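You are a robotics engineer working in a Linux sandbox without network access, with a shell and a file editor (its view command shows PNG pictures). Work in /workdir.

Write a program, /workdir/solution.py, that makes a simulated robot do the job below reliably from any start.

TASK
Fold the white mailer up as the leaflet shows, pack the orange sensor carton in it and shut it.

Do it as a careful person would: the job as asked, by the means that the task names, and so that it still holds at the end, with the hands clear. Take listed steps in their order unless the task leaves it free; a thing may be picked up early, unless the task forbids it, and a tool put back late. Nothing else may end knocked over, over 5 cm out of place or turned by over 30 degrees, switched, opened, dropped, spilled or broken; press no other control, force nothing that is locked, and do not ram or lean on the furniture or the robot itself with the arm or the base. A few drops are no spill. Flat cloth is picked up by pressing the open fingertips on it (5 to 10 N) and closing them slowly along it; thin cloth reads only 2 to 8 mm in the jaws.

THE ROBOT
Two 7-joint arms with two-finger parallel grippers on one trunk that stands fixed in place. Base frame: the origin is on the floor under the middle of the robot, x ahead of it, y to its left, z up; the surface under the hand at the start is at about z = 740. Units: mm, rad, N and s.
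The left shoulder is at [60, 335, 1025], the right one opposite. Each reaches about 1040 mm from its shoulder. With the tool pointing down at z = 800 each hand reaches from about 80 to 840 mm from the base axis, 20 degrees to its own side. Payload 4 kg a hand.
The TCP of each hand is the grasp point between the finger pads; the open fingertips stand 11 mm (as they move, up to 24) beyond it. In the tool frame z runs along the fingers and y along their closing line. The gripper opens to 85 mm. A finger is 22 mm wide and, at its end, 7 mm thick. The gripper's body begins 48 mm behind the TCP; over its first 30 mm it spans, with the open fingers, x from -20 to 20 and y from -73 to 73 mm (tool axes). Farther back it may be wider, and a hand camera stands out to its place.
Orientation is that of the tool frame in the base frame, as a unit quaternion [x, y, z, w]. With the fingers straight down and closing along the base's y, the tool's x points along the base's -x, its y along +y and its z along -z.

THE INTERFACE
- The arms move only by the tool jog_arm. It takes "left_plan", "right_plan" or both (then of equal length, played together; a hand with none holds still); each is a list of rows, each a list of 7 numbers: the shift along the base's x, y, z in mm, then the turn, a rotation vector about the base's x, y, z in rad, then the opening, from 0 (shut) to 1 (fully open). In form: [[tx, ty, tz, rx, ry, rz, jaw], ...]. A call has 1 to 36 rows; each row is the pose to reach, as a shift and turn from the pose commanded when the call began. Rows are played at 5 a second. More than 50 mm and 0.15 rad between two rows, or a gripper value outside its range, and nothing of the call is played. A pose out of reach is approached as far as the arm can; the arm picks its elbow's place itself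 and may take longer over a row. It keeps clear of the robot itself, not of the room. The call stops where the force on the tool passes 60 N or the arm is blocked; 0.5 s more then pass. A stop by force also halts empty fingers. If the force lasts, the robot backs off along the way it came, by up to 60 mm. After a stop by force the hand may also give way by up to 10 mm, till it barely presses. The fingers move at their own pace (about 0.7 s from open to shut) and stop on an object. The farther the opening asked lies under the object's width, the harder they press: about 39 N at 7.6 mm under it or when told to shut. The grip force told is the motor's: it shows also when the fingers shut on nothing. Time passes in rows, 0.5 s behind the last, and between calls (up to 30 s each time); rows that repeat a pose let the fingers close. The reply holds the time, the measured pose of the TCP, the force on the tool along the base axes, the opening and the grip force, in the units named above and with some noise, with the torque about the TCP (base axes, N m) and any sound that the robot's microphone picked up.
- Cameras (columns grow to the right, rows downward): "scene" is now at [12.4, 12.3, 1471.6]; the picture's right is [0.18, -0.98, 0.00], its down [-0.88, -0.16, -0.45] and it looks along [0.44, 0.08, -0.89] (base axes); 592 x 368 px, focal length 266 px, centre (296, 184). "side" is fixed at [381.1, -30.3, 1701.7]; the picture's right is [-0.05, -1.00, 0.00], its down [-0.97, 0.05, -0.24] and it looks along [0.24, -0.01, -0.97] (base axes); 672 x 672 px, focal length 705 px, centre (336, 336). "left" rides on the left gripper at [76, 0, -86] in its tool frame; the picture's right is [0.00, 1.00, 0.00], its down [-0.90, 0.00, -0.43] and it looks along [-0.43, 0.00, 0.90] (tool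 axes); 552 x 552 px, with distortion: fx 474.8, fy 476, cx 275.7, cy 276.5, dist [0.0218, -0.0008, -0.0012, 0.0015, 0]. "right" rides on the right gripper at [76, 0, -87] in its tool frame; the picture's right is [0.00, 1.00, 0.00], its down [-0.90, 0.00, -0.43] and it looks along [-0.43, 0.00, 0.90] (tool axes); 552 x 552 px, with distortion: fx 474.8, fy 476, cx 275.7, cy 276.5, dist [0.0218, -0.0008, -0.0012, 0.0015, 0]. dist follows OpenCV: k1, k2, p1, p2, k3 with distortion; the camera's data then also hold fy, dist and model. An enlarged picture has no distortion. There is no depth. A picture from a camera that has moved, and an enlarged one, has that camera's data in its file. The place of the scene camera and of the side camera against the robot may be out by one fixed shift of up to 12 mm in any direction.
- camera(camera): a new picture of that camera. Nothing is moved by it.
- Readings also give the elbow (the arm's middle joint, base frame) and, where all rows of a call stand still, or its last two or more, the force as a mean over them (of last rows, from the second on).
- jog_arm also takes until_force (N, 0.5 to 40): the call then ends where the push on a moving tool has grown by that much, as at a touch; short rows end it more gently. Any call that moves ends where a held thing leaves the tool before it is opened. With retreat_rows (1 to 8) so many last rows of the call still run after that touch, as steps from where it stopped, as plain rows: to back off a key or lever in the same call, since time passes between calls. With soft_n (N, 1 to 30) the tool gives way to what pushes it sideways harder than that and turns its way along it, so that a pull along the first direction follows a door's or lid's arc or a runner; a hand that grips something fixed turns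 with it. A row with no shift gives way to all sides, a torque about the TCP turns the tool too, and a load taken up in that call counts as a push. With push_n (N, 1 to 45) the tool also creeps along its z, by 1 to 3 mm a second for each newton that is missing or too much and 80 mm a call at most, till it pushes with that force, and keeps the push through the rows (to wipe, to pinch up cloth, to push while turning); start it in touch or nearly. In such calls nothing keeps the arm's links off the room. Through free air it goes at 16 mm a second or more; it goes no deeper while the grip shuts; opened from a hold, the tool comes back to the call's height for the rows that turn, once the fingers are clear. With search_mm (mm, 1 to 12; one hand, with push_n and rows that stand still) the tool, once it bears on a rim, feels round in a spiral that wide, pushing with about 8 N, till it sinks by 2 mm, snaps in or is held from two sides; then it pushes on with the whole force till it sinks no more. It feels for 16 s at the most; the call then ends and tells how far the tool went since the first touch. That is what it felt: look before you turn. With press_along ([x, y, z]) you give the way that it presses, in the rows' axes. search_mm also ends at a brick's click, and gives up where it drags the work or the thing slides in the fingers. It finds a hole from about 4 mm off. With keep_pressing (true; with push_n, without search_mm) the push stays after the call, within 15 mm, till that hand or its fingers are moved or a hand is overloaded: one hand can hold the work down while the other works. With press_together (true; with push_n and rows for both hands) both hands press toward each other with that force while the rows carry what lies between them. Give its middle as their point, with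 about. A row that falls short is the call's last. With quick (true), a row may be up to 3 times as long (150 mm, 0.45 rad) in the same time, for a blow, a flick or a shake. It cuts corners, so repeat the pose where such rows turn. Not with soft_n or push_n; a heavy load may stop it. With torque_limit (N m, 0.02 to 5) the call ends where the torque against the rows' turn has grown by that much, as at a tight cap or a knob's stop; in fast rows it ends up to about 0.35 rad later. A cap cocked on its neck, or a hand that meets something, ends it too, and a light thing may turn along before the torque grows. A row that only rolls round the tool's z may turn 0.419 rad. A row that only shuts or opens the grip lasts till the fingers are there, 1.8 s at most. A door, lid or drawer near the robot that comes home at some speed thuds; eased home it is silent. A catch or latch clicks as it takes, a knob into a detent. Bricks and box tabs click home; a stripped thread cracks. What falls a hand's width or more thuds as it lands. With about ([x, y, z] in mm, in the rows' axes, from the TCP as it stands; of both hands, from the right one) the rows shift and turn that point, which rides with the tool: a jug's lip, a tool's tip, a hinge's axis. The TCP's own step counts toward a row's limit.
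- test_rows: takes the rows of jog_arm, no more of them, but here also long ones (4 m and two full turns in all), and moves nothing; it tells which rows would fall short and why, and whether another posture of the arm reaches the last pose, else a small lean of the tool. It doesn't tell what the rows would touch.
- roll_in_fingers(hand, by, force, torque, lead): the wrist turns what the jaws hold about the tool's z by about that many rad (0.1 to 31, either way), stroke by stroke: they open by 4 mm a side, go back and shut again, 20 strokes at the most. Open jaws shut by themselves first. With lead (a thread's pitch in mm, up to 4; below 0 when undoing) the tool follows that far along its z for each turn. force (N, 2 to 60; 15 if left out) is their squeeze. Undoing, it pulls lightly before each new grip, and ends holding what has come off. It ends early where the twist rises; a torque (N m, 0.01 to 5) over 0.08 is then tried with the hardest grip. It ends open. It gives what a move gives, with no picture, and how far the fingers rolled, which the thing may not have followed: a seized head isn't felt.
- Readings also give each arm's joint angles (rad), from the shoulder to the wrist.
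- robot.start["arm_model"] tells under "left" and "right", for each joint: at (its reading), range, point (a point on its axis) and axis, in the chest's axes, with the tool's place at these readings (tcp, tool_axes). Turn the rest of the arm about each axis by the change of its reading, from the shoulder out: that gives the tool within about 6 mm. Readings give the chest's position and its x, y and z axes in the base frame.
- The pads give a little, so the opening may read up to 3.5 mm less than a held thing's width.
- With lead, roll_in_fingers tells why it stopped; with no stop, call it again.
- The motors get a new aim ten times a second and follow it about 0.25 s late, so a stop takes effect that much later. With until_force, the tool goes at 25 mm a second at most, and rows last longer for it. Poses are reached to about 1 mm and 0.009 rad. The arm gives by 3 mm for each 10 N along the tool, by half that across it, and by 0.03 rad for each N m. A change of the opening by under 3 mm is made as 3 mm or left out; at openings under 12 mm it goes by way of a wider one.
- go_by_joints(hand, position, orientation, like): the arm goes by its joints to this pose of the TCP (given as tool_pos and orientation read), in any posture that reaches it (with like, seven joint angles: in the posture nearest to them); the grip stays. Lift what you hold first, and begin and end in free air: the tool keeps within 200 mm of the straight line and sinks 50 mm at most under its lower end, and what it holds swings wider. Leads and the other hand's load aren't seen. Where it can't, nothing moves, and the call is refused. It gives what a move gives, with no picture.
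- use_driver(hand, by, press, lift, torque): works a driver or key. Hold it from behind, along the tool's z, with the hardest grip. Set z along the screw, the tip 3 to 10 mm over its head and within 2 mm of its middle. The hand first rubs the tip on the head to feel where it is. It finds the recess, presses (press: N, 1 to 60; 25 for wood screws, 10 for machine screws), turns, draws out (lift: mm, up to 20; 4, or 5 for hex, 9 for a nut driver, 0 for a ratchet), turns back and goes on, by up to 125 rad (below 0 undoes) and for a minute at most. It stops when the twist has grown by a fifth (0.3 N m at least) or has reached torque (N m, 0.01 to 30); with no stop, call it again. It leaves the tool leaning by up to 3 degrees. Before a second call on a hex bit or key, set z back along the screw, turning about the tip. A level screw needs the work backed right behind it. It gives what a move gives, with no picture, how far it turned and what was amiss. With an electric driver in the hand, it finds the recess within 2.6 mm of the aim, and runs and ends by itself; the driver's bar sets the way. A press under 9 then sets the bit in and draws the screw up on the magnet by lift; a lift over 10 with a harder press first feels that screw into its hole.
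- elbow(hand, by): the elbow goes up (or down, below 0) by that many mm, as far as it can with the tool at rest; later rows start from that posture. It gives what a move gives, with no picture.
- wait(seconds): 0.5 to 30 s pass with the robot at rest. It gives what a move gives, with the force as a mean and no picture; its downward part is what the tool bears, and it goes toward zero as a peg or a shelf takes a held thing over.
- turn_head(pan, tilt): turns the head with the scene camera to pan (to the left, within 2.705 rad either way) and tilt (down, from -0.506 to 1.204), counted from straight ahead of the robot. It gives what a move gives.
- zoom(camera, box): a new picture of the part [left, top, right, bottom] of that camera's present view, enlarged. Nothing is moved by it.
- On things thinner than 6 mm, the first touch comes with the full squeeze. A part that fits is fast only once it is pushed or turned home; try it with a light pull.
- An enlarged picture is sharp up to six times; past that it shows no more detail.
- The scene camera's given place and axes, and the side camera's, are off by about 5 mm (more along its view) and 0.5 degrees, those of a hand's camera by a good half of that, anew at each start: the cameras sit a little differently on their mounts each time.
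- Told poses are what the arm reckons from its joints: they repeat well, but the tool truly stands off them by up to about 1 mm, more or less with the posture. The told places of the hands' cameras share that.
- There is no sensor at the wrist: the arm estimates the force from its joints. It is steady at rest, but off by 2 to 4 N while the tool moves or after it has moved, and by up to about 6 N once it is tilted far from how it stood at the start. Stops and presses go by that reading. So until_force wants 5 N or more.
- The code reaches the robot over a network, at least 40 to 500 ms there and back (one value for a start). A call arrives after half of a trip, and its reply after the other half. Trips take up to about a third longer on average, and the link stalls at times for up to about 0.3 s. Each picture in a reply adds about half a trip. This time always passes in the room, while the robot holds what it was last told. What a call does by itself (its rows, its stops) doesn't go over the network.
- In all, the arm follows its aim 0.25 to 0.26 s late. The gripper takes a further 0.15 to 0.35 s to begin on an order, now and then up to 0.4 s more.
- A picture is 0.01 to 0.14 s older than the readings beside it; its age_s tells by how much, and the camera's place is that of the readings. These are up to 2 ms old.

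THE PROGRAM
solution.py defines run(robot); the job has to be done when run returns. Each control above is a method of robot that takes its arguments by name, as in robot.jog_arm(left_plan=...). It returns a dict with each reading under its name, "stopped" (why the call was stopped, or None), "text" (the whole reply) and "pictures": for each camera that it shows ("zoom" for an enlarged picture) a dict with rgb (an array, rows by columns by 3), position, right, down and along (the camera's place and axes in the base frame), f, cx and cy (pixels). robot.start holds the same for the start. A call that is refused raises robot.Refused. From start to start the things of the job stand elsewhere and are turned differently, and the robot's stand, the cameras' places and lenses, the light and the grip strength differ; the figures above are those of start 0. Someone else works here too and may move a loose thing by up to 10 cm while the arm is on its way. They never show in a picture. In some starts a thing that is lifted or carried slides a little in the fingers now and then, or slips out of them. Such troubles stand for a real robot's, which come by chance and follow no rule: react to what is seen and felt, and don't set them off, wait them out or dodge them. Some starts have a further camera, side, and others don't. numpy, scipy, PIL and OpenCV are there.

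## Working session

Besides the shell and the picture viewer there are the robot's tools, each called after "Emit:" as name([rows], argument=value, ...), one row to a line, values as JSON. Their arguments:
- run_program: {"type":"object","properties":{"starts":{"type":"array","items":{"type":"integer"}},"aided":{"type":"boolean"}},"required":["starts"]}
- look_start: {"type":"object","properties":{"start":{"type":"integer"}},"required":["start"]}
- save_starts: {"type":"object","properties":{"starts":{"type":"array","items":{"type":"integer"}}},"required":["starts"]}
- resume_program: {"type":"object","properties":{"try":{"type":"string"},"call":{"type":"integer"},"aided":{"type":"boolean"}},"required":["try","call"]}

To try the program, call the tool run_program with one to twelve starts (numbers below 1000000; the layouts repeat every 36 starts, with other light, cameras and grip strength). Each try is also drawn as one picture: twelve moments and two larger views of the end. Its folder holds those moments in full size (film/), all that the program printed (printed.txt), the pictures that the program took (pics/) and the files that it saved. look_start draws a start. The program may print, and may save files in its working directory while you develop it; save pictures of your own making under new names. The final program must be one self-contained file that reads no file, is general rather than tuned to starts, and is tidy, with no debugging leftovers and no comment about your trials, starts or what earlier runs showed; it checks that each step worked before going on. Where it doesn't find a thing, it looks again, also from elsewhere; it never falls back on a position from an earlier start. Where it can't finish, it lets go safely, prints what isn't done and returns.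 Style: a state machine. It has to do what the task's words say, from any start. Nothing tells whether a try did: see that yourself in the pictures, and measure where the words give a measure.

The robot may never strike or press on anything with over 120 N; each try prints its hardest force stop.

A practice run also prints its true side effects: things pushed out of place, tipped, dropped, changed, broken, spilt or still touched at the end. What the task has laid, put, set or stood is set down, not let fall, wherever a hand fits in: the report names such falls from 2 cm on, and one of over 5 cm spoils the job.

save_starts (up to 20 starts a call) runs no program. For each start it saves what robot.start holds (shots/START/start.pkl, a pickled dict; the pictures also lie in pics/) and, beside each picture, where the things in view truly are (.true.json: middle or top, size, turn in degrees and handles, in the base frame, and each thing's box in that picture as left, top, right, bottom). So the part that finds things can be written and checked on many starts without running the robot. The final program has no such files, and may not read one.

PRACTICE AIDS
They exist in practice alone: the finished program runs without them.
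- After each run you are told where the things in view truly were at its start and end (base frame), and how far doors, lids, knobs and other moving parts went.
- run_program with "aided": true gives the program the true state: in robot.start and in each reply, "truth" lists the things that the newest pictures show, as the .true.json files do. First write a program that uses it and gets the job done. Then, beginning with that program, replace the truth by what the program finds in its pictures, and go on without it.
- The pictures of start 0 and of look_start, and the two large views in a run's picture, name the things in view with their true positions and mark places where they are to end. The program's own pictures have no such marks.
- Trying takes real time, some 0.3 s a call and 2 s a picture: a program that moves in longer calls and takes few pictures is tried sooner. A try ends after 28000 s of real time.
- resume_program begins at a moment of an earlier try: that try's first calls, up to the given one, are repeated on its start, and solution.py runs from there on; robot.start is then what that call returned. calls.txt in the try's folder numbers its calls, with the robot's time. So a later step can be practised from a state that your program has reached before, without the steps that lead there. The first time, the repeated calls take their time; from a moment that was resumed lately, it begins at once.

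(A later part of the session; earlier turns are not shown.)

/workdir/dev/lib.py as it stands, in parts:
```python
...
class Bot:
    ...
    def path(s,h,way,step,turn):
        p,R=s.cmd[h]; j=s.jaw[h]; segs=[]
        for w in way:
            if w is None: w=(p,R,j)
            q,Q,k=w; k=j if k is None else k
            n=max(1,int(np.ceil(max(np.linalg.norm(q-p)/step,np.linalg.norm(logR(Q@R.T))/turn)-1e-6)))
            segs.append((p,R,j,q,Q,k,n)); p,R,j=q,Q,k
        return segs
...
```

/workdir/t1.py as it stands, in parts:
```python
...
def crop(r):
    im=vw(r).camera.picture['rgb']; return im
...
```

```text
truly, parts that move: white mailer right front ear turns from 90 (shut) to 0 (open) degrees: -0 at the start, -51.6 to 172 on the way, 89.4 at the end; white mailer left inner wall turns from 90 (shut) to 0 (open) degrees: -0 at the start, -0 to 109.6 on the way, 87.5 at the end; white mailer front wall turns from 90 (shut) to 0 (open) degrees: 0 at the start, 0 to 154.6 on the way, 89.3 at the end; white mailer left back ear turns from 90 (shut) to 0 (open) degrees: 0 at the start, -40.7 to 172 on the way, 89.4 at the end; white mailer left wall top turns from 90 (shut) to 0 (open) degrees: -0 at the start, -2.3 to 94.7 on the way, 91.8 at the end; white mailer left lid wing turns from 90 (shut) to 0 (open) degrees: 0 at the start, 0 to 172 on the way, 103.2 at the end; white mailer left outer wall turns from 90 (shut) to 0 (open) degrees: -0 at the start, -0.1 to 90.6 on the way, 89.5 at the end; white mailer right outer wall turns from 90 (shut) to 0 (open) degrees: -0 at the start, -0.4 to 90.8 on the way, 89.5 at the end
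The carton is packed and the mailer is shut.

start 212: the program ran to its end; ended at 995 s after 399 calls; force stops 0; side effects: none; picture: runs/078_start212/film.png
truly, at the start (base frame, mm): white mailer middle [545.0, -122.0, 741.0], turned -172.0 degrees; orange sensor carton middle [549.0, 165.0, 754.0], turned 142.0 degrees; white mailer inside top [546.0, -126.0, 743.0], turned -172.0 degrees; white mailer right lid wing middle [472.0, -292.0, 741.0], turned to 0.0 degrees (shut 90.0, open 0.0); white mailer right back ear middle [450.0, -215.0, 741.0], turned to 0.0 degrees (shut 90.0, open 0.0); white mailer lid middle [568.0, -277.0, 741.0], turned to -0.0 degrees (shut 90.0, open 0.0); white mailer back wall middle [557.0, -201.0, 741.0], turned to -0.0 degrees (shut 90.0, open 0.0); white mailer tuck flap middle [579.0, -350.0, 741.0], turned to -0.0 degrees (shut 90.0, open 0.0); white mailer right outer wall middle [430.0, -139.0, 741.0], turned to -0.0 degrees (shut 90.0, open 0.0); white mailer right wall top middle [400.0, -144.0, 741.0], turned to -0.0 degrees (shut 90.0, open 0.0); white mailer right inner wall middle [370.0, -148.0, 741.0], turned to -0.0 degrees (shut 90.0, open 0.0); white mailer left lid wing middle [664.0, -264.0, 741.0], turned to 0.0 degrees (shut 90.0, open 0.0); white mailer front wall middle [534.0, -45.0, 741.0], turned to 0.0 degrees (shut 90.0, open 0.0); white mailer left back ear middle [663.0, -183.0, 741.0], turned to 0.0 degrees (shut 90.0, open 0.0); white mailer right front ear middle [428.0, -61.0, 741.0], turned to -0.0 degrees (shut 90.0, open 0.0); white mailer left front ear middle [640.0, -30.0, 741.0], turned to -0.0 degrees (shut 90.0, open 0.0)
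truly, at the end (base frame, mm): white mailer middle [438.0, -37.0, 741.0], turned -87.0 degrees; orange sensor carton middle [438.0, -27.0, 757.0], turned 92.0 degrees; white mailer inside top [442.0, -37.0, 743.0], turned -87.0 degrees; white mailer right wall top middle [442.0, -122.0, 796.0], turned to 92.7 degrees (shut 90.0, open 0.0); white mailer right outer wall middle [442.0, -126.0, 769.0], turned to 89.5 degrees (shut 90.0, open 0.0); white mailer right front ear middle [413.0, -124.0, 768.0], turned to 89.4 degrees (shut 90.0, open 0.0); white mailer right inner wall middle [442.0, -119.0, 769.0], turned to 86.5 degrees (shut 90.0, open 0.0); white mailer right back ear middle [471.0, -121.0, 767.0], turned to 89.4 degrees (shut 90.0, open 0.0); white mailer right lid wing middle [442.0, -110.0, 775.0], turned to 103.2 degrees (shut 90.0, open 0.0); white mailer left wall top middle [434.0, 48.0, 796.0], turned to 93.3 degrees (shut 90.0, open 0.0); white mailer lid middle [439.0, -37.0, 794.0], turned to 91.3 degrees (shut 90.0, open 0.0); white mailer left outer wall middle [434.0, 51.0, 769.0], turned to 89.5 degrees (shut 90.0, open 0.0); white mailer left front ear middle [405.0, 46.0, 768.0], turned to 89.4 degrees (shut 90.0, open 0.0); white mailer left back ear middle [463.0, 49.0, 767.0], turned to 89.5 degrees (shut 90.0, open 0.0); white mailer left inner wall middle [435.0, 44.0, 769.0], turned to 85.9 degrees (shut 90.0, open 0.0)
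truly, parts that move: white mailer right lid wing turns from 90 (shut) to 0 (open) degrees: 0 at the start, 0 to 172 on the way, 103.2 at the end; white mailer right back ear turns from 90 (shut) to 0 (open) degrees: 0 at the start, -41.1 to 172 on the way, 89.4 at the end; white mailer lid turns from 90 (shut) to 0 (open) degrees: -0 at the start, -9.2 to 91.4 on the way, 91.3 at the end; white mailer back wall turns from 90 (shut) to 0 (open) degrees: -0 at the start, -0 to 151.6 on the way, 91.2 at the end; white mailer tuck flap turns from 90 (shut) to 0 (open) degrees: -0 at the start, -35.8 to 116.1 on the way, 88.2 at the end; white mailer right outer wall turns from 90 (shut) to 0 (open) degrees: -0 at the start, -0.2 to 90.9 on the way, 89.5 at the end; white mailer right wall top turns from 90 (shut) to 0 (open) degrees: -0 at the start, -2.3 to 95.3 on the way, 92.7 at the end; white mailer right inner wall turns from 90 (shut) to 0 (open) degrees: -0 at the start, -0 to 109.6 on the way, 86.5 at the end
The carton is packed and the mailer is shut.

start 213: the program ran to its end; ended at 979 s after 410 calls; force stops 0; side effects: none; picture: runs/078_start213/film.png
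truly, at the start (base frame, mm): white mailer middle [359.0, -180.0, 742.0], turned -129.0 degrees; orange sensor carton middle [536.0, 152.0, 754.0], turned 41.0 degrees; white mailer inside top [362.0, -183.0, 743.0], turned -129.0 degrees; white mailer lid middle [480.0, -279.0, 742.0], turned to -0.1 degrees (shut 90.0, open 0.0); white mailer back wall middle [420.0, -230.0, 742.0], turned to 0.0 degrees (shut 90.0, open 0.0); white mailer right lid wing middle [419.0, -355.0, 742.0], turned to -0.1 degrees (shut 90.0, open 0.0); white mailer tuck flap middle [537.0, -326.0, 742.0], turned to 0.0 degrees (shut 90.0, open 0.0); blue plug middle [463.0, -391.0, 746.0], turned -89.0 degrees; white mailer left inner wall middle [470.0, -43.0, 742.0], turned to 0.0 degrees (shut 90.0, open 0.0); white mailer left lid wing middle [542.0, -204.0, 742.0], turned to -0.0 degrees (shut 90.0, open 0.0); white mailer right back ear middle [351.0, -313.0, 742.0], turned to -0.0 degrees (shut 90.0, open 0.0); white mailer left wall top middle [451.0, -66.0, 742.0], turned to 0.0 degrees (shut 90.0, open 0.0); white mailer left front ear middle [366.0, -48.0, 742.0], turned to 0.0 degrees (shut 90.0, open 0.0); white mailer left back ear middle [487.0, -146.0, 742.0], turned to -0.0 degrees (shut 90.0, open 0.0); blue plug middle [488.0, -433.0, 746.0], turned -90.0 degrees; white mailer left outer wall middle [432.0, -90.0, 742.0], turned to -0.0 degrees (shut 90.0, open 0.0)
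truly, at the end (base frame, mm): white mailer middle [440.0, -22.0, 741.0], turned -89.0 degrees; orange sensor carton middle [439.0, -14.0, 757.0], turned -89.0 degrees; white mailer inside top [444.0, -22.0, 743.0], turned -89.0 degrees; blue plug middle [465.0, -390.0, 746.0], turned -96.0 degrees; blue patch lead middle [363.0, -412.0, 742.0]; blue plug middle [488.0, -433.0, 746.0], turned -90.0 degrees; green plug middle [464.0, -476.0, 746.0], turned -90.0 degrees; green patch lead middle [363.0, -499.0, 742.0]; green plug middle [488.0, -519.0, 746.0], turned -90.0 degrees; yellow plug middle [464.0, -562.0, 746.0], turned -90.0 degrees; yellow patch lead middle [363.0, -585.0, 742.0]; yellow plug middle [488.0, -605.0, 746.0], turned -90.0 degrees; white mailer right wall top middle [441.0, -108.0, 796.0], turned to 92.7 degrees (shut 90.0, open 0.0); white mailer right outer wall middle [441.0, -111.0, 769.0], turned to 89.5 degrees (shut 90.0, open 0.0); white mailer right front ear middle [412.0, -108.0, 768.0], turned to 89.4 degrees (shut 90.0, open 0.0); white mailer right inner wall middle [441.0, -104.0, 770.0], turned to 86.6 degrees (shut 90.0, open 0.0)
truly, parts that move: white mailer lid turns from 90 (shut) to 0 (open) degrees: -0.1 at the start, -9.4 to 91.4 on the way, 91.4 at the end; white mailer back wall turns from 90 (shut) to 0 (open) degrees: 0 at the start, -0.1 to 152.8 on the way, 91.2 at the end; white mailer right lid wing turns from 90 (shut) to 0 (open) degrees: -0.1 at the start, -0.1 to 172 on the way, 103.1 at the end; white mailer tuck flap turns from 90 (shut) to 0 (open) degrees: 0 at the start, -35.4 to 116.2 on the way, 88.1 at the end; white mailer left inner wall turns from 90 (shut) to 0 (open) degrees: 0 at the start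, 0 to 110.6 on the way, 87.1 at the end; white mailer left lid wing turns from 90 (shut) to 0 (open) degrees: -0 at the start, -0 to 172 on the way, 103.2 at the end; white mailer right back ear turns from 90 (shut) to 0 (open) degrees: -0 at the start, -45.7 to 172 on the way, 89.4 at the end; white mailer left wall top turns from 90 (shut) to 0 (open) degrees: 0 at the start, -2.3 to 94.7 on the way, 92.1 at the end
The carton is packed and the mailer is shut.

start 214: the program ran to its end; ended at 970 s after 414 calls; force stops 0; side effects: none; picture: runs/078_start214/film.png
truly, at the start (base frame, mm): white mailer middle [623.0, -94.0, 741.0], turned -73.0 degrees; orange sensor carton middle [499.0, 172.0, 754.0], turned -77.0 degrees; white mailer inside top [627.0, -93.0, 743.0], turned -73.0 degrees; white mailer left inner wall middle [572.0, 75.0, 741.0], turned to -0.0 degrees (shut 90.0, open 0.0); white mailer left wall top middle [581.0, 47.0, 741.0], turned to -0.0 degrees (shut 90.0, open 0.0); white mailer left outer wall middle [590.0, 17.0, 741.0], turned to -0.0 degrees (shut 90.0, open 0.0); white mailer left front ear middle [518.0, -13.0, 741.0], turned to -0.0 degrees (shut 90.0, open 0.0); white mailer left back ear middle [666.0, 31.0, 741.0], turned to 0.0 degrees (shut 90.0, open 0.0); mailer leaflet middle [785.0, 239.0, 873.0], turned -36.0 degrees; white mailer front wall middle [547.0, -116.0, 741.0], turned to 0.0 degrees (shut 90.0, open 0.0); white mailer right front ear middle [579.0, -219.0, 741.0], turned to -0.0 degrees (shut 90.0, open 0.0); white mailer left lid wing middle [746.0, 44.0, 741.0], turned to 0.0 degrees (shut 90.0, open 0.0); white mailer back wall middle [699.0, -71.0, 741.0], turned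 to -0.0 degrees (shut 90.0, open 0.0); white mailer right outer wall middle [656.0, -205.0, 741.0], turned to -0.0 degrees (shut 90.0, open 0.0); white mailer right wall top middle [665.0, -235.0, 741.0], turned to -0.0 degrees (shut 90.0, open 0.0); white mailer lid middle [773.0, -49.0, 741.0], turned to -0.0 degrees (shut 90.0, open 0.0)
truly, at the end (base frame, mm): white mailer middle [432.0, 20.0, 741.0], turned -88.0 degrees; orange sensor carton middle [430.0, 28.0, 757.0], turned 92.0 degrees; white mailer inside top [436.0, 20.0, 743.0], turned -88.0 degrees; white mailer left wall top middle [430.0, 105.0, 796.0], turned to 93.6 degrees (shut 90.0, open 0.0); white mailer left outer wall middle [430.0, 108.0, 769.0], turned to 89.5 degrees (shut 90.0, open 0.0); white mailer left front ear middle [401.0, 104.0, 768.0], turned to 89.4 degrees (shut 90.0, open 0.0); white mailer left back ear middle [458.0, 105.0, 767.0], turned to 89.5 degrees (shut 90.0, open 0.0); white mailer left inner wall middle [430.0, 101.0, 769.0], turned to 85.7 degrees (shut 90.0, open 0.0); white mailer left lid wing middle [431.0, 92.0, 775.0], turned to 103.2 degrees (shut 90.0, open 0.0); white mailer right wall top middle [435.0, -66.0, 796.0], turned to 92.9 degrees (shut 90.0, open 0.0); white mailer right outer wall middle [435.0, -69.0, 769.0], turned to 89.5 degrees (shut 90.0, open 0.0); white mailer right front ear middle [405.0, -66.0, 768.0], turned to 89.4 degrees (shut 90.0, open 0.0); white mailer right inner wall middle [435.0, -62.0, 769.0], turned to 86.3 degrees (shut 90.0, open 0.0); white mailer right back ear middle [463.0, -65.0, 767.0], turned to 89.4 degrees (shut 90.0, open 0.0); white mailer right lid wing middle [435.0, -53.0, 775.0], turned to 103.1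 degrees (shut 90.0, open 0.0)
truly, parts that move: white mailer left inner wall turns from 90 (shut) to 0 (open) degrees: -0 at the start, -0 to 110.4 on the way, 85.7 at the end; white mailer left wall top turns from 90 (shut) to 0 (open) degrees: -0 at the start, -2.5 to 97.4 on the way, 93.6 at the end; white mailer left outer wall turns from 90 (shut) to 0 (open) degrees: -0 at the start, -0.1 to 90.6 on the way, 89.5 at the end; white mailer left front ear turns from 90 (shut) to 0 (open) degrees: -0 at the start, -42.9 to 172 on the way, 89.4 at the end; white mailer left back ear turns from 90 (shut) to 0 (open) degrees: 0 at the start, -31.2 to 172 on the way, 89.5 at the end; white mailer front wall turns from 90 (shut) to 0 (open) degrees: 0 at the start, 0 to 152.2 on the way, 89.2 at the end; white mailer right front ear turns from 90 (shut) to 0 (open) degrees: -0 at the start, -42.9 to 172 on the way, 89.4 at the end; white mailer left lid wing turns from 90 (shut) to 0 (open) degrees: 0 at the start, 0 to 172 on the way, 103.2 at the end
Setback while trying to see how the mailer stands: the mailer is not to be made out
The carton is packed and the mailer is shut.

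start 215: the program ran to its end; ended at 938 s after 413 calls; force stops 0; side effects: none; picture: runs/078_start215/film.png
truly, at the start (base frame, mm): white mailer middle [423.0, -141.0, 741.0], turned -10.0 degrees; orange sensor carton middle [630.0, 122.0, 754.0], turned 179.0 degrees; white mailer inside top [423.0, -137.0, 743.0], turned -10.0 degrees; white mailer right front ear middle [515.0, -236.0, 741.0], turned to -0.0 degrees (shut 90.0, open 0.0); mailer leaflet middle [740.0, -240.0, 873.0], turned -98.0 degrees; white mailer right outer wall middle [537.0, -161.0, 741.0], turned to -0.0 degrees (shut 90.0, open 0.0); white mailer right wall top middle [567.0, -167.0, 741.0], turned to -0.0 degrees (shut 90.0, open 0.0); white mailer front wall middle [409.0, -218.0, 741.0], turned to 0.0 degrees (shut 90.0, open 0.0); white mailer right inner wall middle [597.0, -172.0, 741.0], turned to -0.0 degrees (shut 90.0, open 0.0); white mailer right back ear middle [542.0, -83.0, 741.0], turned to 0.0 degrees (shut 90.0, open 0.0); white mailer tuck flap middle [463.0, 86.0, 741.0], turned to -0.0 degrees (shut 90.0, open 0.0); blue plug middle [463.0, -490.0, 746.0], turned -90.0 degrees; white mailer back wall middle [437.0, -63.0, 741.0], turned to -0.0 degrees (shut 90.0, open 0.0); white mailer left front ear middle [303.0, -199.0, 741.0], turned to -0.0 degrees (shut 90.0, open 0.0); white mailer lid middle [450.0, 13.0, 741.0], turned to -0.0 degrees (shut 90.0, open 0.0); white mailer left lid wing middle [355.0, 31.0, 741.0], turned to 0.0 degrees (shut 90.0, open 0.0)
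truly, at the end (base frame, mm): white mailer middle [440.0, -25.0, 741.0], turned -88.0 degrees; orange sensor carton middle [439.0, -21.0, 757.0], turned -87.0 degrees; white mailer inside top [444.0, -25.0, 743.0], turned -88.0 degrees; blue plug middle [463.0, -490.0, 746.0], turned -90.0 degrees; blue patch lead middle [362.0, -513.0, 742.0]; blue plug middle [487.0, -534.0, 746.0], turned -90.0 degrees; green plug middle [463.0, -576.0, 746.0], turned -90.0 degrees; green patch lead middle [362.0, -599.0, 742.0]; green plug middle [487.0, -620.0, 746.0], turned -90.0 degrees; white mailer right wall top middle [444.0, -111.0, 796.0], turned to 93.1 degrees (shut 90.0, open 0.0); white mailer right outer wall middle [444.0, -114.0, 769.0], turned to 89.5 degrees (shut 90.0, open 0.0); yellow plug middle [463.0, -662.0, 746.0], turned -90.0 degrees; white mailer right front ear middle [414.0, -112.0, 768.0], turned to 89.4 degrees (shut 90.0, open 0.0); white mailer right inner wall middle [444.0, -107.0, 769.0], turned to 86.1 degrees (shut 90.0, open 0.0); white mailer right back ear middle [472.0, -109.0, 767.0], turned to 89.4 degrees (shut 90.0, open 0.0); white mailer right lid wing middle [444.0, -98.0, 775.0], turned to 103.1 degrees (shut 90.0, open 0.0)
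truly, parts that move: white mailer right front ear turns from 90 (shut) to 0 (open) degrees: -0 at the start, -39.1 to 172 on the way, 89.4 at the end; white mailer right outer wall turns from 90 (shut) to 0 (open) degrees: -0 at the start, -0.1 to 90.5 on the way, 89.5 at the end; white mailer right wall top turns from 90 (shut) to 0 (open) degrees: -0 at the start, -2.4 to 96.6 on the way, 93.1 at the end; white mailer front wall turns from 90 (shut) to 0 (open) degrees: 0 at the start, 0 to 151.2 on the way, 89.2 at the end; white mailer right inner wall turns from 90 (shut) to 0 (open) degrees: -0 at the start, -0 to 110.9 on the way, 86.1 at the end; white mailer right back ear turns from 90 (shut) to 0 (open) degrees: 0 at the start, -44.9 to 172 on the way, 89.4 at the end; white mailer tuck flap turns from 90 (shut) to 0 (open) degrees: -0 at the start, -35.8 to 116.4 on the way, 88.1 at the end; white mailer back wall turns from 90 (shut) to 0 (open) degrees: -0 at the start, -0.1 to 152.6 on the way, 91.2 at the end
The carton is packed and the mailer is shut.
```

```bash
cd /workdir && cat > dev/sheet.py <<'E'
import sys,glob,os
from PIL import Image, ImageDraw
dirs=sorted(d for r in sys.argv[1:] for d in glob.glob(f'runs/{r}_start*'))
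n=len(dirs); c=4; r=(n+c-1)//c; S=400
W=Image.new('RGB',(c*S,r*S))
for i,d in enumerate(dirs):
    p=sorted(glob.glob(d+'/pics/*.png'))[-1]
    im=Image.open(p).convert('RGB'); im=im.crop((76,20,476,420)) if im.size==(552,552) else im.resize((S,S))
    ImageDraw.Draw(im).text((5,5),d[5:]+' '+os.path.basename(p),fill=(255,255,0))
    W.paste(im,((i%c)*S,(i//c)*S))
W.save('/tmp/sheet.png')
E
python3 dev/sheet.py 077 078; for s in 206 214; do ls runs/078_start$s/pics | grep -v json | tr '\n' ' '; echo; done
```

```text
000_left.png 000_right.png 000_scene.png 000_side.png 005_scene.png 006_zoom.png 007_zoom.png 008_zoom.png 009_zoom.png 010_zoom.png 013_right.png 015_right.png 018_right.png 020_zoom.png 021_zoom.png 023_zoom.png 024_zoom.png 025_zoom.png 028_left.png 041_zoom.png 042_zoom.png 046_zoom.png 049_zoom.png 070_zoom.png 071_zoom.png 074_zoom.png 092_zoom.png 093_zoom.png 096_zoom.png 099_zoom.png 116_zoom.png 117_zoom.png 120_zoom.png 123_zoom.png 134_zoom.png 136_zoom.png 138_zoom.png 141_zoom.png 153_zoom.png 154_zoom.png 157_zoom.png 160_zoom.png 174_zoom.png 175_zoom.png 177_zoom.png 178_zoom.png 181_zoom.png 185_zoom.png 207_zoom.png 208_zoom.png 212_zoom.png 215_zoom.png 237_zoom.png 238_zoom.png 242_zoom.png 245_zoom.png 267_zoom.png 268_zoom.png 271_zoom.png 274_zoom.png 297_zoom.png 298_zoom.png 300_zoom.png 303_zoom.png 336_zoom.png 337_zoom.png 339_zoom.png 342_zoom.png 375_zoom.png 376_zoom.png 378_zoom.png 382_zoom.png 384_left.png 399_zoom.png 401_zoom.png 402_zoom.png 403_zoom.png 405_right.png 406_zoom.png 409_zoom.png 430_zoom.png 431_zoom.png 432_zoom.png 433_zoom.png 436_right.png 439_zoom.png 442_zoom.png 469_right.png 
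000_left.png 000_right.png 000_scene.png 000_side.png 005_scene.png 006_zoom.png 007_zoom.png 008_zoom.png 009_zoom.png 010_zoom.png 013_right.png 015_right.png 018_right.png 020_zoom.png 021_zoom.png 022_zoom.png 024_zoom.png 025_zoom.png 028_left.png 041_zoom.png 042_zoom.png 046_zoom.png 049_zoom.png 070_zoom.png 071_zoom.png 074_zoom.png 097_zoom.png 098_zoom.png 101_zoom.png 104_zoom.png 121_zoom.png 122_zoom.png 124_zoom.png 127_zoom.png 139_zoom.png 140_zoom.png 143_zoom.png 146_zoom.png 158_zoom.png 159_zoom.png 162_zoom.png 165_zoom.png 179_zoom.png 180_zoom.png 184_zoom.png 187_zoom.png 210_zoom.png 211_zoom.png 215_zoom.png 218_zoom.png 240_zoom.png 241_zoom.png 245_zoom.png 248_zoom.png 269_zoom.png 270_zoom.png 274_zoom.png 277_zoom.png 299_zoom.png 300_zoom.png 303_zoom.png 306_zoom.png 339_zoom.png 340_zoom.png 342_zoom.png 345_zoom.png 378_zoom.png 379_zoom.png 381_zoom.png 384_zoom.png 386_left.png 402_zoom.png 403_zoom.png 405_zoom.png 426_zoom.png 427_zoom.png 428_zoom.png 429_zoom.png 432_right.png 435_zoom.png 438_zoom.png 465_right.png 
```

View /tmp/sheet.png

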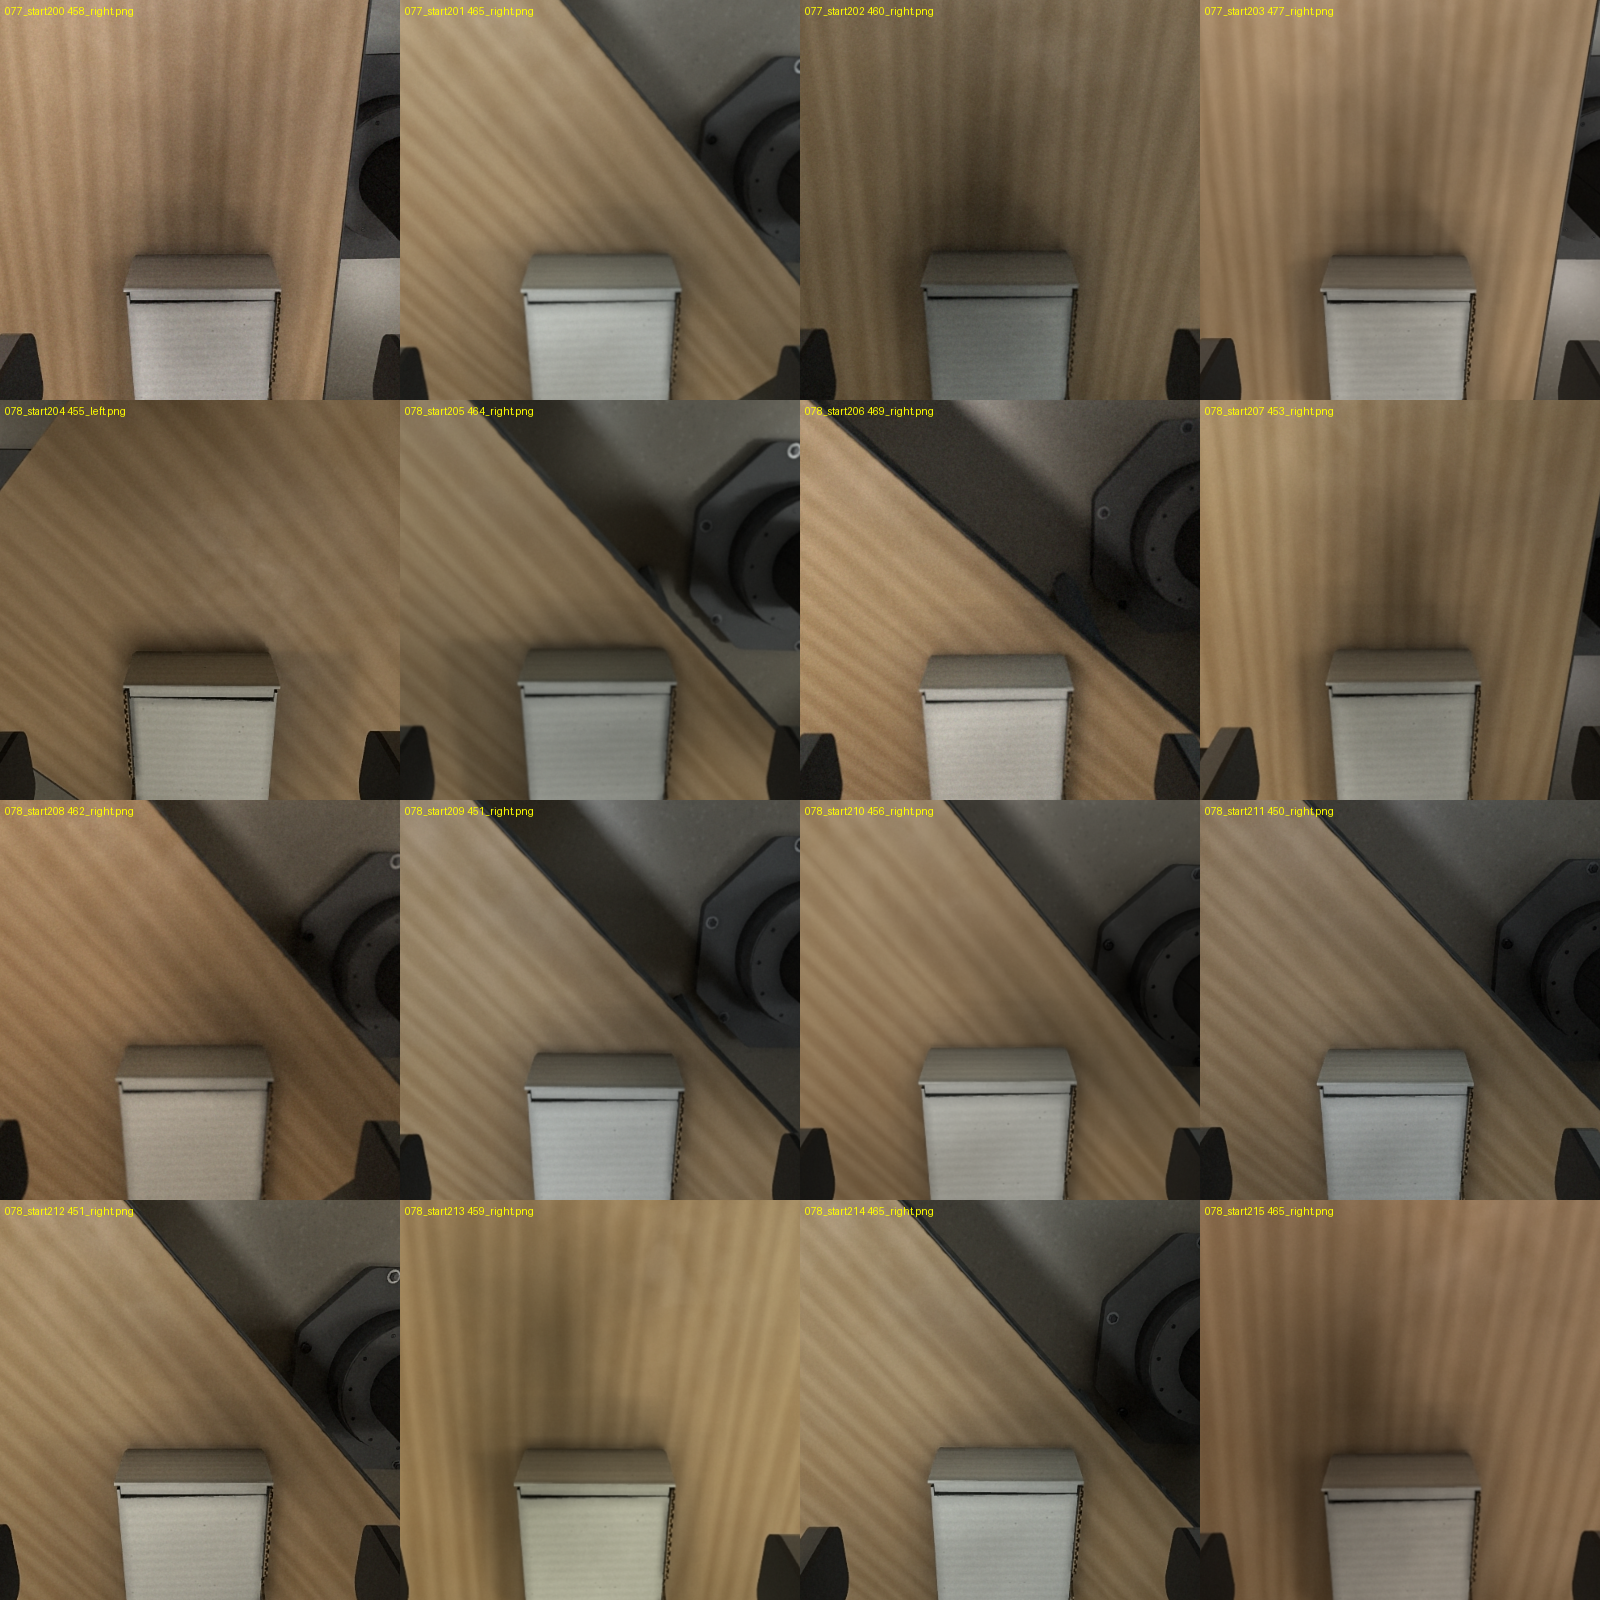

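```bash
cd /workdir && python3 -c "
from PIL import Image
L=['206/pics/399_zoom','206/pics/405_right','206/pics/430_zoom','206/pics/436_right','214/pics/426_zoom','214/pics/432_right']
W=Image.new('RGB',(1656,1104))
for i,n in enumerate(L):
    im=Image.open(f'runs/078_start{n}.png').convert('RGB'); im.thumbnail((552,552)); W.paste(im,((i//2)*552,(i%2)*552))
W.save('/tmp/v.png')
"; cat src/e_vision.py
```

```text
# ---------------------------------------------------------------- pictures

TALLEST = 275.0  # nothing on the table is higher than the leaflet
SLAB_THICKNESS = 40.0  # the table's near sides look like its top
WOOD_TO_CARD = 0.43  # how much lower log(red / blue) is on white card than on the wood
AREA_PER_RIM_POINT = 150.0  # mm² of card colour that tell as much as one point of a rim
CARD_SHADES = np.float32([(-20, 25, 80), (-110, 10, 110)]).T  # colour mixes in which lit card and shaded card stand out


def sample(image, pixels):
    u, v = np.float32(pixels - 0.5).reshape(-1, pixels.shape[-2], 2).transpose(2, 0, 1)
    values = cv2.remap(image, u, v, cv2.INTER_LINEAR, borderMode=cv2.BORDER_REPLICATE)
    return values.reshape(pixels.shape[:-1] + image.shape[2:])


class Camera:
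    """A pinhole camera; fix is the shift and turn of its mount against what the robot tells, in the mount's axes."""

    def __init__(self, picture, fix=np.zeros(6), mount=np.eye(3)):
        self.picture, self.mount = picture, mount
        self.eye = np.array(picture["position"]) + mount @ fix[:3]
        self.axes = rot(mount @ fix[3:]) @ np.array([picture["right"], picture["down"], picture["along"]]).T
        self.focal = vec(picture["f"], picture.get("fy", picture["f"]))
        self.centre = vec(picture["cx"], picture["cy"])
        self.size = vec(*picture["rgb"].shape[1::-1])

    def project(self, points):
        local = (points - self.eye) @ self.axes
        x, y = np.moveaxis(local[..., :2] / np.maximum(local[..., 2:], 1), -1, 0)
        k1, k2, p1, p2, k3 = self.picture.get("dist", np.zeros(5))
        r2 = np.minimum(x * x + y * y, 2)
        radial = 1 + r2 * (k1 + r2 * (k2 + r2 * k3))
        bent = [x * radial + 2 * p1 * x * y + p2 * (r2 + 2 * x * x), y * radial + p1 * (r2 + 2 * y * y) + 2 * p2 * x * y]
        return np.stack(bent, -1) * self.focal + self.centre

    def rays(self, pixels):
        plane = (pixels - self.centre) / self.focal
        k1 = self.picture.get("dist", np.zeros(5))[0]
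        plane = plane / (1 + k1 * (plane ** 2).sum(-1, keepdims=True))
        return np.concatenate([plane, np.ones_like(plane[..., :1])], -1) @ self.axes.T

    def scale(self, point):
        """Pixels to the mm at this point."""
        return self.focal[0] / ((point - self.eye) @ self.axes[:, 2])


class View:
    """A picture, made ready for finding card in it; balls cover what of the robot may be in the way."""

    def __init__(self, camera, balls):
        self.camera = camera
        rgb = camera.picture["rgb"].astype(np.float32)
        self.rgb = cv2.GaussianBlur(rgb, (0, 0), 1.0) + 4
        clear = np.ones(rgb.shape[:2], np.uint8)
        for ball in balls:
            way = ball[:3] - camera.eye
            depth, distance = way @ camera.axes[:, 2], np.linalg.norm(way)
            if depth > ball[3] * 1.2 and depth > 0.4 * distance:
                radius = camera.focal[0] * (ball[3] + 2) / depth * (distance / depth) ** 0.5
                cv2.circle(clear, np.int32(camera.project(ball[:3])), int(radius) + 1, 0, -1)
        self.clear = clear.astype(np.float32)
        warmth = np.log(self.rgb[..., 0] / self.rgb[..., 2])
        lit = (clear > 0) & (self.rgb.mean(2) > 40)
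        if lit.mean() < 0.05:
            raise Setback("the picture is dark or blocked")
        wood = lit & (np.abs(warmth - np.percentile(warmth[lit], 88)) < 0.2)
        self.wood_colour = np.median(self.rgb[wood], 0)
        self.warmth = warmth - np.median(warmth[wood])
        self.shades = cv2.GaussianBlur(rgb / self.wood_colour @ CARD_SHADES, (0, 0), 0.7)
        self.light = self.rgb.mean(2) / self.wood_colour.mean()
        white = np.clip((-self.warmth / WOOD_TO_CARD - 0.25) * 2.5, 0, 1) * np.clip((self.light - 0.25) * 5, 0, 1)
        self.cardness = (2 * white - 1) * self.clear
        self.evidence = (white - (1 - white) * np.clip((self.light - 0.55) * 4, 0, 1)) * self.clear

    def sees(self, pixels):
        inside = ((pixels > 1) & (pixels < self.camera.size - 1)).all(-1)
        return inside & (sample(self.clear, pixels) > 0.99)

    def on_table(self, image, points):
        """The image's values at points in space, and 0 where the picture doesn't reach."""
        pixels = self.camera.project(points)
        return sample(image, pixels) * ((pixels > 0) & (pixels < self.camera.size)).all(-1)

    def silhouette(self, mailer, height=-np.inf):
        """The part of the picture that the mailer's panels fill; only those count that reach above this height."""
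        mask = np.zeros(self.clear.shape, np.uint8)
        for face in mailer.faces():
            if face[:, 2].max() > TABLE_Z + height:
                cv2.fillPoly(mask, [np.int32((self.camera.project(face) - 0.5) * 16)], 1, shift=4)
        return mask

    def rims(self, mailer):
        """Where the picture should turn from a face of the card to a dark cut edge or to the table.

        Returns the numbers of those rim points' panels, their flat places, their pixels and the normals there.
        """
        camera = self.camera
        middle = mailer.place(RIM_PANEL, RIM_PLACE + EZ * CARD / 2)
        to_eye = np.einsum("nij,ni->nj", mailer.turns[RIM_PANEL], unit(camera.eye - middle))
        cut_shows = RIM_CUT & ((to_eye * RIM_OUTWARD).sum(1) > 0.25)
        near, far = (RIM_PLACE + np.outer(which, EZ * CARD) for which in (to_eye[:, 2] > 0, to_eye[:, 2] <= 0))
        at_near, at_far, along, outside = camera.project(mailer.place(RIM_PANEL, np.array([
            near, far, near + np.cross(EZ, RIM_OUTWARD), np.where(cut_shows[:, None], far, near) + RIM_OUTWARD])))
        normals = unit((along - at_near)[:, ::-1] * (1, -1) + 1e-9)
        normals *= np.where(((outside - at_near) * normals).sum(1) < 0, -1, 1)[:, None]
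        depth = (middle - camera.eye) @ camera.axes[:, 2]
        before, beyond = (mailer.first_hit(camera.eye, camera.rays(pixels)) - depth for pixels in (
            at_near - 1.5 * normals, np.where(cut_shows[:, None], at_far, at_near) + 2.5 * normals))
        cut_shows &= (before > -3) & (beyond > -3)
        outline = (np.abs(before) < 8) & (np.abs(to_eye[:, 2]) > 0.15) & np.isinf(beyond)
        shown = np.r_[outline | (cut_shows & np.isfinite(before)), cut_shows & np.isfinite(beyond)]
        pixels, normals = np.r_[at_near, at_far], np.r_[normals, -normals]
        shown &= self.sees(pixels - normals * 3) & self.sees(pixels + normals * 3)
        return np.tile(RIM_PANEL, 2)[shown], np.r_[near, far][shown], pixels[shown], normals[shown]

    def merit(self, mailer, reach):
        """How well the picture bears the mailer out: by rim points that have an edge within reach, and by its area."""
        area = self.evidence[self.silhouette(mailer) > 0].sum() / self.camera.scale(mailer.frame.origin) ** 2
        _, _, pixels, normals = self.rims(mailer)
        if not len(pixels):
            return -np.inf
        offsets, drop = self.drops(pixels, normals, reach)
        shown = np.clip((drop - 0.1) / 0.2, 0, 1) * (1 - 0.4 * (offsets / (reach + 1)) ** 2)
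        return (2 * shown - 1).sum() + area / AREA_PER_RIM_POINT

    def drops(self, pixels, normals, reach):
        """How far along each normal, within reach, the picture turns darker most clearly, and by what share."""
        offsets = np.arange(-reach - 1.5, reach + 1.6, 0.5)
        profile = sample(self.shades, pixels[:, None] + normals[:, None] * offsets[:, None])
        drop = (profile[:, :-4] - profile[:, 4:]) / (np.maximum(profile[:, :-4], profile[:, 4:]).clip(0) + (10, 35))
        slope, offsets = profile[:, 1:-3] - profile[:, 3:-1], offsets[2:-2]
        peak = (slope[:, 1:-1] >= slope[:, :-2]) & (slope[:, 1:-1] > slope[:, 2:])
        nearness = 1 - 0.5 * (offsets[1:-1, None] / (reach + 0.5)) ** 2
        merit = (peak * np.minimum(drop[:, 1:-1], (0.35, 0.3)) * nearness).reshape(len(pixels), -1)
        (step, shade), rows = np.divmod(merit.argmax(1) + 2, 2), np.arange(len(pixels))
        a, b, c = (slope[rows, step + k, shade] for k in (-1, 0, 1))
        between = np.clip(0.5 * (a - c) / np.minimum(a - 2 * b + c, -1e-6), -1, 1)
        return offsets[step] + 0.5 * between, np.where(merit.max(1) > 0, drop[rows, step, shade], 0)


def fit_rims(views, build, spread, reaches):
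    """Finds the parameters with which the mailer's rims lie on the pictures' edges.

    build(parameters) gives the mailer and a camera for each view; spread is how far each parameter may be from 0.
    Returns the parameters, their standard errors, and the share of the rim points that found their edge.
    """
    values, nudges = np.zeros(len(spread)), np.diag(spread * 1e-3)
    for reach in reaches:
        mailer, cameras = build(values)
        matches = []
        for view, camera in zip(views, cameras):
            view.camera = camera
            panels, flat, pixels, normals = view.rims(mailer)
            if len(panels) < 12:
                raise Setback("too little of the mailer is in view")
            scale = camera.scale(mailer.frame.origin)
            offsets, drop = view.drops(pixels, normals, max(1.5, round(reach * scale)))
            matches.append((panels, flat, pixels + normals * offsets[:, None], normals / scale, drop))
        strength = np.clip((np.concatenate([match[-1] for match in matches]) - 0.08) / 0.15, 0, 1)

        def misses(parameters):
            model, eyes = build(parameters)
            return np.concatenate([((eye.project(model.place(panel, flat)) - found) * across).sum(1)
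                                   for eye, (panel, flat, found, across, _) in zip(eyes, matches)])

        miss = misses(values)
        jacobian = np.stack([(misses(values + nudge) - miss) / nudge.sum() for nudge in nudges], 1)
        for _ in range(4):
            weight = strength / (1 + (miss / (0.3 * reach)) ** 2) ** 2
            normal = (jacobian.T * weight) @ jacobian + np.diag(spread ** -2.0)
            step = -np.linalg.solve(normal, jacobian.T @ (weight * miss) + values / spread ** 2)
            values, miss = values + step, miss + jacobian @ step
    return values, np.sqrt(np.diag(np.linalg.inv(normal))), np.mean((strength > 0.3) & (np.abs(miss) < 1.2))


def table_grid(low, high, cell):
    x, y = np.meshgrid(np.arange(low[0], high[0], cell), np.arange(low[1], high[1], cell), indexing="ij")
    return np.stack([x, y, np.full(x.shape, TABLE_Z)], -1)


def search_mailer(view, mailer, yaws, cell=4.0):
    """The frames at which the mailer's silhouette suits the picture best, the best first."""
    grid = table_grid((-40, -800), (1200, 800), cell)
    seen = view.on_table(view.cardness, grid).astype(np.float32)
    eye, origin = view.camera.eye, mailer.frame.origin
    size, found = int(720 / cell), []
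    for yaw in yaws:
        shape = np.zeros((size, size), np.uint8)
        for face in mailer.moved(Frame(*origin[:2], yaw)).faces():
            shadow = eye + (face - eye) * (eye[2] - TABLE_Z) / (eye[2] - face[:, 2:])
            cv2.fillPoly(shape, [np.int32(((shadow - origin)[:, 1::-1] / cell + size // 2) * 16)], 1, shift=4)
        around = cv2.dilate(shape, np.ones((9, 9), np.uint8)) - shape
        pattern = np.float32(shape / shape.sum() - around / around.sum())
        score = cv2.filter2D(seen, -1, pattern, borderType=cv2.BORDER_CONSTANT)
        best = np.unravel_index(score.argmax(), score.shape)
        found.append((score[best] / 2, Frame(*grid[best][:2], yaw)))
    return max(found, key=lambda entry: entry[0])


def fit_frame(view, mailer, reaches):
    def build(values):
        return mailer.moved(Frame(*(mailer.frame.place + values))), [view.camera]

    return build(fit_rims([view], build, vec(30, 30, 0.1), reaches)[0])[0]


def fit_bends(view, mailer, reaches, shift, loose=()):
    """Fits the frame and the hinges that are bent; also returns the share of the rim points that found their edge."""
    hinges = [name for name in HINGES if abs(mailer[name]) + abs(mailer[PANELS[name].parent]) > 3 or name in loose]

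    def build(values):
        bends = {name: mailer[name] + change for name, change in zip(hinges, values[3:])}
        return Mailer(Frame(*(mailer.frame.place + values[:3])), mailer.bends | bends), [view.camera]

    spread = np.r_[shift, shift, shift / 150, [8 if name in loose else 2 for name in hinges]]
    values, _, share = fit_rims([view], build, spread, reaches)
    return build(values)[0], share


def scan_hinge(view, mailer, name):
    """The mailer with this hinge at the angle that the picture bears out best."""
    def bent(angle):
        if name[0] != "inner":
            return mailer.bent({name: angle})
        ridge = np.interp(angle, (25, 82, 125, 180), (0, 55, 55, 92))
        return mailer.bent({("ridge", name[1]): ridge, name: angle - ridge})

    now = roll(mailer, name[1]) if name[0] == "inner" else mailer[name]
    low, high = BEND_RANGES[name if name in BEND_RANGES else name[0]]
    rough = max(np.arange(low, high + 1, 4), key=lambda angle: view.merit(bent(angle), 3.5))
    angles = np.r_[now + np.arange(-4, 5), rough + np.arange(-3, 4)]
    return bent(max(angles, key=lambda angle: view.merit(bent(angle), 2) - 0.05 * abs(angle - now)))


def fit_mailer(view, starts, hinges):
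    """The mailer near one of these that suits the picture best, with the named hinges at any angle, and its share."""
    def refit(mailer):
        for name in hinges:
            mailer = scan_hinge(view, mailer, name)
        return fit_bends(view, mailer, reaches, 10, hinges)

    def merit(fit):
        return view.merit(fit[0], 1.5) + 4 * (fit is fits[0])

    reaches = (9, 6, 4, 3, 2, 2)
    fits = [refit(fit_frame(view, mailer, (20, 12, 8, 5, 3))) for mailer in starts]
    best, share = max(fits, key=merit)
    if share < 0.85:
        expected = starts[0].moved(best.frame)
        fits += [refit(best), refit(expected), fit_bends(view, expected, reaches, 10, hinges)]
    return max(fits, key=merit)


def fit_mounts(scene, hand_views, mailer):
    """Fits the flat blank and the mounts of the scene camera and of one hand's camera to all views at once."""
    views = [scene] + hand_views
    told = [view.camera for view in views]

    def build(values):
        fixes = [values[3:9]] + [values[9:]] * len(hand_views)
        return (mailer.moved(Frame(*(mailer.frame.place + values[:3]))),
                [Camera(camera.picture, fix, camera.mount) for camera, fix in zip(told, fixes)])

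    spread = np.r_[30, 30, 0.1, [10] * 3, [0.01] * 3, [3] * 3, [0.005] * 3]
    values, _, share = fit_rims(views, build, spread, (24, 16, 12, 8, 5, 3, 2, 2))
    return values[3:9], values[9:], build(values)[0], share


Carton = namedtuple("Carton", "frame size")


def carton_faces(camera, carton, lift):
    """The pixel outlines of the carton's silhouette and top."""
    corners = vec(*[(x, y, z) for z in (0, 1) for x in (-0.5, 0.5) for y in (-0.5, 0.5)]) * carton.size + EZ * lift
    pixels = np.int32((camera.project(carton.frame.to_base(corners)) - 0.5) * 16)
    return cv2.convexHull(pixels), cv2.convexHull(pixels[4:])


def orangeness(view):
    redness = np.log(view.rgb[..., 0] / view.rgb[..., 1]) - np.log(view.wood_colour[0] / view.wood_colour[1])
    return np.clip((view.warmth - 0.2) * 4, 0, 1) * np.clip((redness - 0.12) * 6, 0, 1) * view.clear


def spot_carton(view, near):
    """Roughly where the orange patch is that looks most like a part of the carton, or None."""
    count, _, stats, middles = cv2.connectedComponentsWithStats(np.uint8(orangeness(view) > 0.5))
    best = (0, None)
    for area, pixel in zip(stats[1:count, cv2.CC_STAT_AREA], middles[1:]):
        ray = view.camera.rays(pixel + 0.5)
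        point = view.camera.eye + ray * (TABLE_Z + CARTON[2] / 2 - view.camera.eye[2]) / ray[2]
        area = area / view.camera.scale(point) ** 2
        merit = min(area, 900) / (100 + np.linalg.norm(point - near))
        if 200 < area < 9000 and merit > best[0]:
            best = (merit, point)
    return best[1]


def fit_carton(view, mailer, near):
    """The carton's pose near this point, lying flat or on its long side, and how well it fits (at best 1)."""
    camera, orange = view.camera, orangeness(view)
    white = np.maximum(view.cardness, 0)
    behind = cv2.dilate(view.silhouette(mailer), np.ones((5, 5), np.uint8))
    on_side = np.float32((2 * orange - 1) * view.clear)
    on_top = np.float32(on_side + white * np.where(behind, 1.1, 1.8) * (1 - orange))
    may_hide = view.silhouette(mailer, CARTON[2]) > 0
    on_side[may_hide] = np.maximum(on_side[may_hide], -0.15)
    middle = np.int32(camera.size // 2)

    def match(size, place, yaw, reach):
        carton = Carton(Frame(*place[:2], yaw), size)
        anchor = camera.project(carton.frame.to_base(EZ * size[2] / 2))
        shift = middle - np.int32(anchor)
        whole, top = (cv2.fillConvexPoly(np.zeros_like(on_top), face + shift * 16, 1, shift=4)
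                      for face in carton_faces(camera, carton, 0))
        x, y, w, h = cv2.boundingRect(np.uint8(whole))
        kernel_anchor = (int(middle[0] - x), int(middle[1] - y))
        score = sum(cv2.filter2D(evidence, -1, pattern[y:y + h, x:x + w], anchor=kernel_anchor,
                                 borderType=cv2.BORDER_CONSTANT)
                    for evidence, pattern in ((on_top, top), (on_side, whole - top)))
        window = cv2.circle(np.zeros(score.shape, np.uint8), np.int32(anchor), int(reach * camera.scale(place)), 1, -1)
        _, peak, _, pixel = cv2.minMaxLoc(score, window)
        ray = camera.rays(anchor + pixel - np.int32(anchor))
        point = camera.eye + ray * (TABLE_Z + size[2] / 2 - camera.eye[2]) / ray[2]
        return peak, size, point, yaw

    best = max((match(size, near, yaw, 65) for size in (CARTON, CARTON[[0, 2, 1]])
                for yaw in rad(np.arange(0, 180, 10))), key=lambda entry: entry[0])
    for step in (4, 2, 1, 0.5):
        best = max((match(size, best[2], best[3] + rad(step * k), 8) for k in (-1, 0, 1)
                    for size in ((CARTON, CARTON[[0, 2, 1]]) if step > 2 else (best[1],))), key=lambda entry: entry[0])
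    carton = Carton(Frame(*best[2][:2], best[3]), best[1])
    whole, top = (cv2.fillConvexPoly(np.zeros_like(on_top), face, 1, shift=4) for face in carton_faces(camera, carton, 0))
    covered = (np.maximum(orange, white * top) * whole).sum() / ((view.clear + 0.02) * whole).sum()
    return carton, covered * min(1, (orange * whole).sum() / (0.06 * whole.sum()))


class Table:
    """Distances over the table's plane: to its edge, to anything that lies on it, and to anything tall."""

    CELL, LOW, HIGH = 4.0, vec(0, -700), vec(1100, 700)

    def __init__(self, view, mailer, carton):
        grid = table_grid(self.LOW, self.HIGH, self.CELL)
        known = view.silhouette(mailer)
        cv2.fillConvexPoly(known, carton_faces(view.camera, carton, 0)[0], 1, shift=4)
        known = cv2.dilate(known, np.ones((7, 7), np.uint8)) | (view.clear == 0)
        known = view.on_table(np.float32(known), grid) > 0
        red, green = (np.log(view.rgb[..., i] / view.wood_colour[i]) for i in (0, 1))
        woody = (view.warmth > -0.17) & (view.light > 0.45) & (np.abs(red - green + 0.03) < 0.14)
        wood = self.opened((view.on_table(np.float32(woody), grid) > 0.5) & ~known, 20)
        cord = cv2.morphologyEx(view.warmth, cv2.MORPH_BLACKHAT, np.ones((9, 9), np.uint8)) > 0.15
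        _, labels = cv2.connectedComponents(np.uint8(wood | known))
        wood &= labels == labels[self.cells(mailer.frame.origin)]
        slab = cv2.fillConvexPoly(np.zeros(wood.shape, np.uint8), cv2.convexHull(cv2.findNonZero(np.uint8(wood))), 1)
        self.eye = view.camera.eye
        top = (slab > 0) & self.stretched(slab, 1 + SLAB_THICKNESS / (self.eye[2] - TABLE_Z))
        self.inside = self.distance(~top) - self.distance(top)
        free = ~known & (self.inside > 10)
        other = free & (view.on_table(np.float32(~woody), grid) > 0.5)
        tall = other & (self.distance(self.opened(other, 28)) < 24)
        for factor in 1 + 0.02 * 2.0 ** np.arange(5):
            tall |= self.stretched(tall, factor)
        self.from_tall = self.distance(tall)
        self.from_things = self.distance(tall | (free & (view.on_table(np.float32(cord), grid) > 0.3)))

    def stretched(self, mask, factor):
        """The mask, drawn out away from the camera."""
        stretch = cv2.getRotationMatrix2D(((self.eye[:2] - self.LOW) / self.CELL)[::-1], 0, factor)
        return cv2.warpAffine(np.uint8(mask), stretch, mask.shape[::-1]) > 0

    def opened(self, mask, width):
        return cv2.morphologyEx(np.uint8(mask), cv2.MORPH_OPEN, np.ones((int(width / self.CELL),) * 2, np.uint8)) > 0

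    def distance(self, mask):
        return np.minimum(cv2.distanceTransform(np.uint8(~mask), cv2.DIST_L2, 5), 125) * self.CELL

    def cells(self, points):
        cell = np.clip(np.round((points[..., :2] - self.LOW) / self.CELL), 0, (self.HIGH - self.LOW) // self.CELL - 1)
        return cell[..., 0].astype(int), cell[..., 1].astype(int)

    def room(self, balls):
        """How far these balls are from the leaflet, which leans away from the robot."""
        height = balls[:, 2] - TABLE_Z
        below = balls[:, :2] + unit(self.eye[:2] - balls[:, :2]) * 0.35 * np.maximum(height, 0)[:, None]
        return (np.hypot(self.from_tall[self.cells(below)], np.maximum(height - TALLEST, 0)) - balls[:, 3]).min()
```

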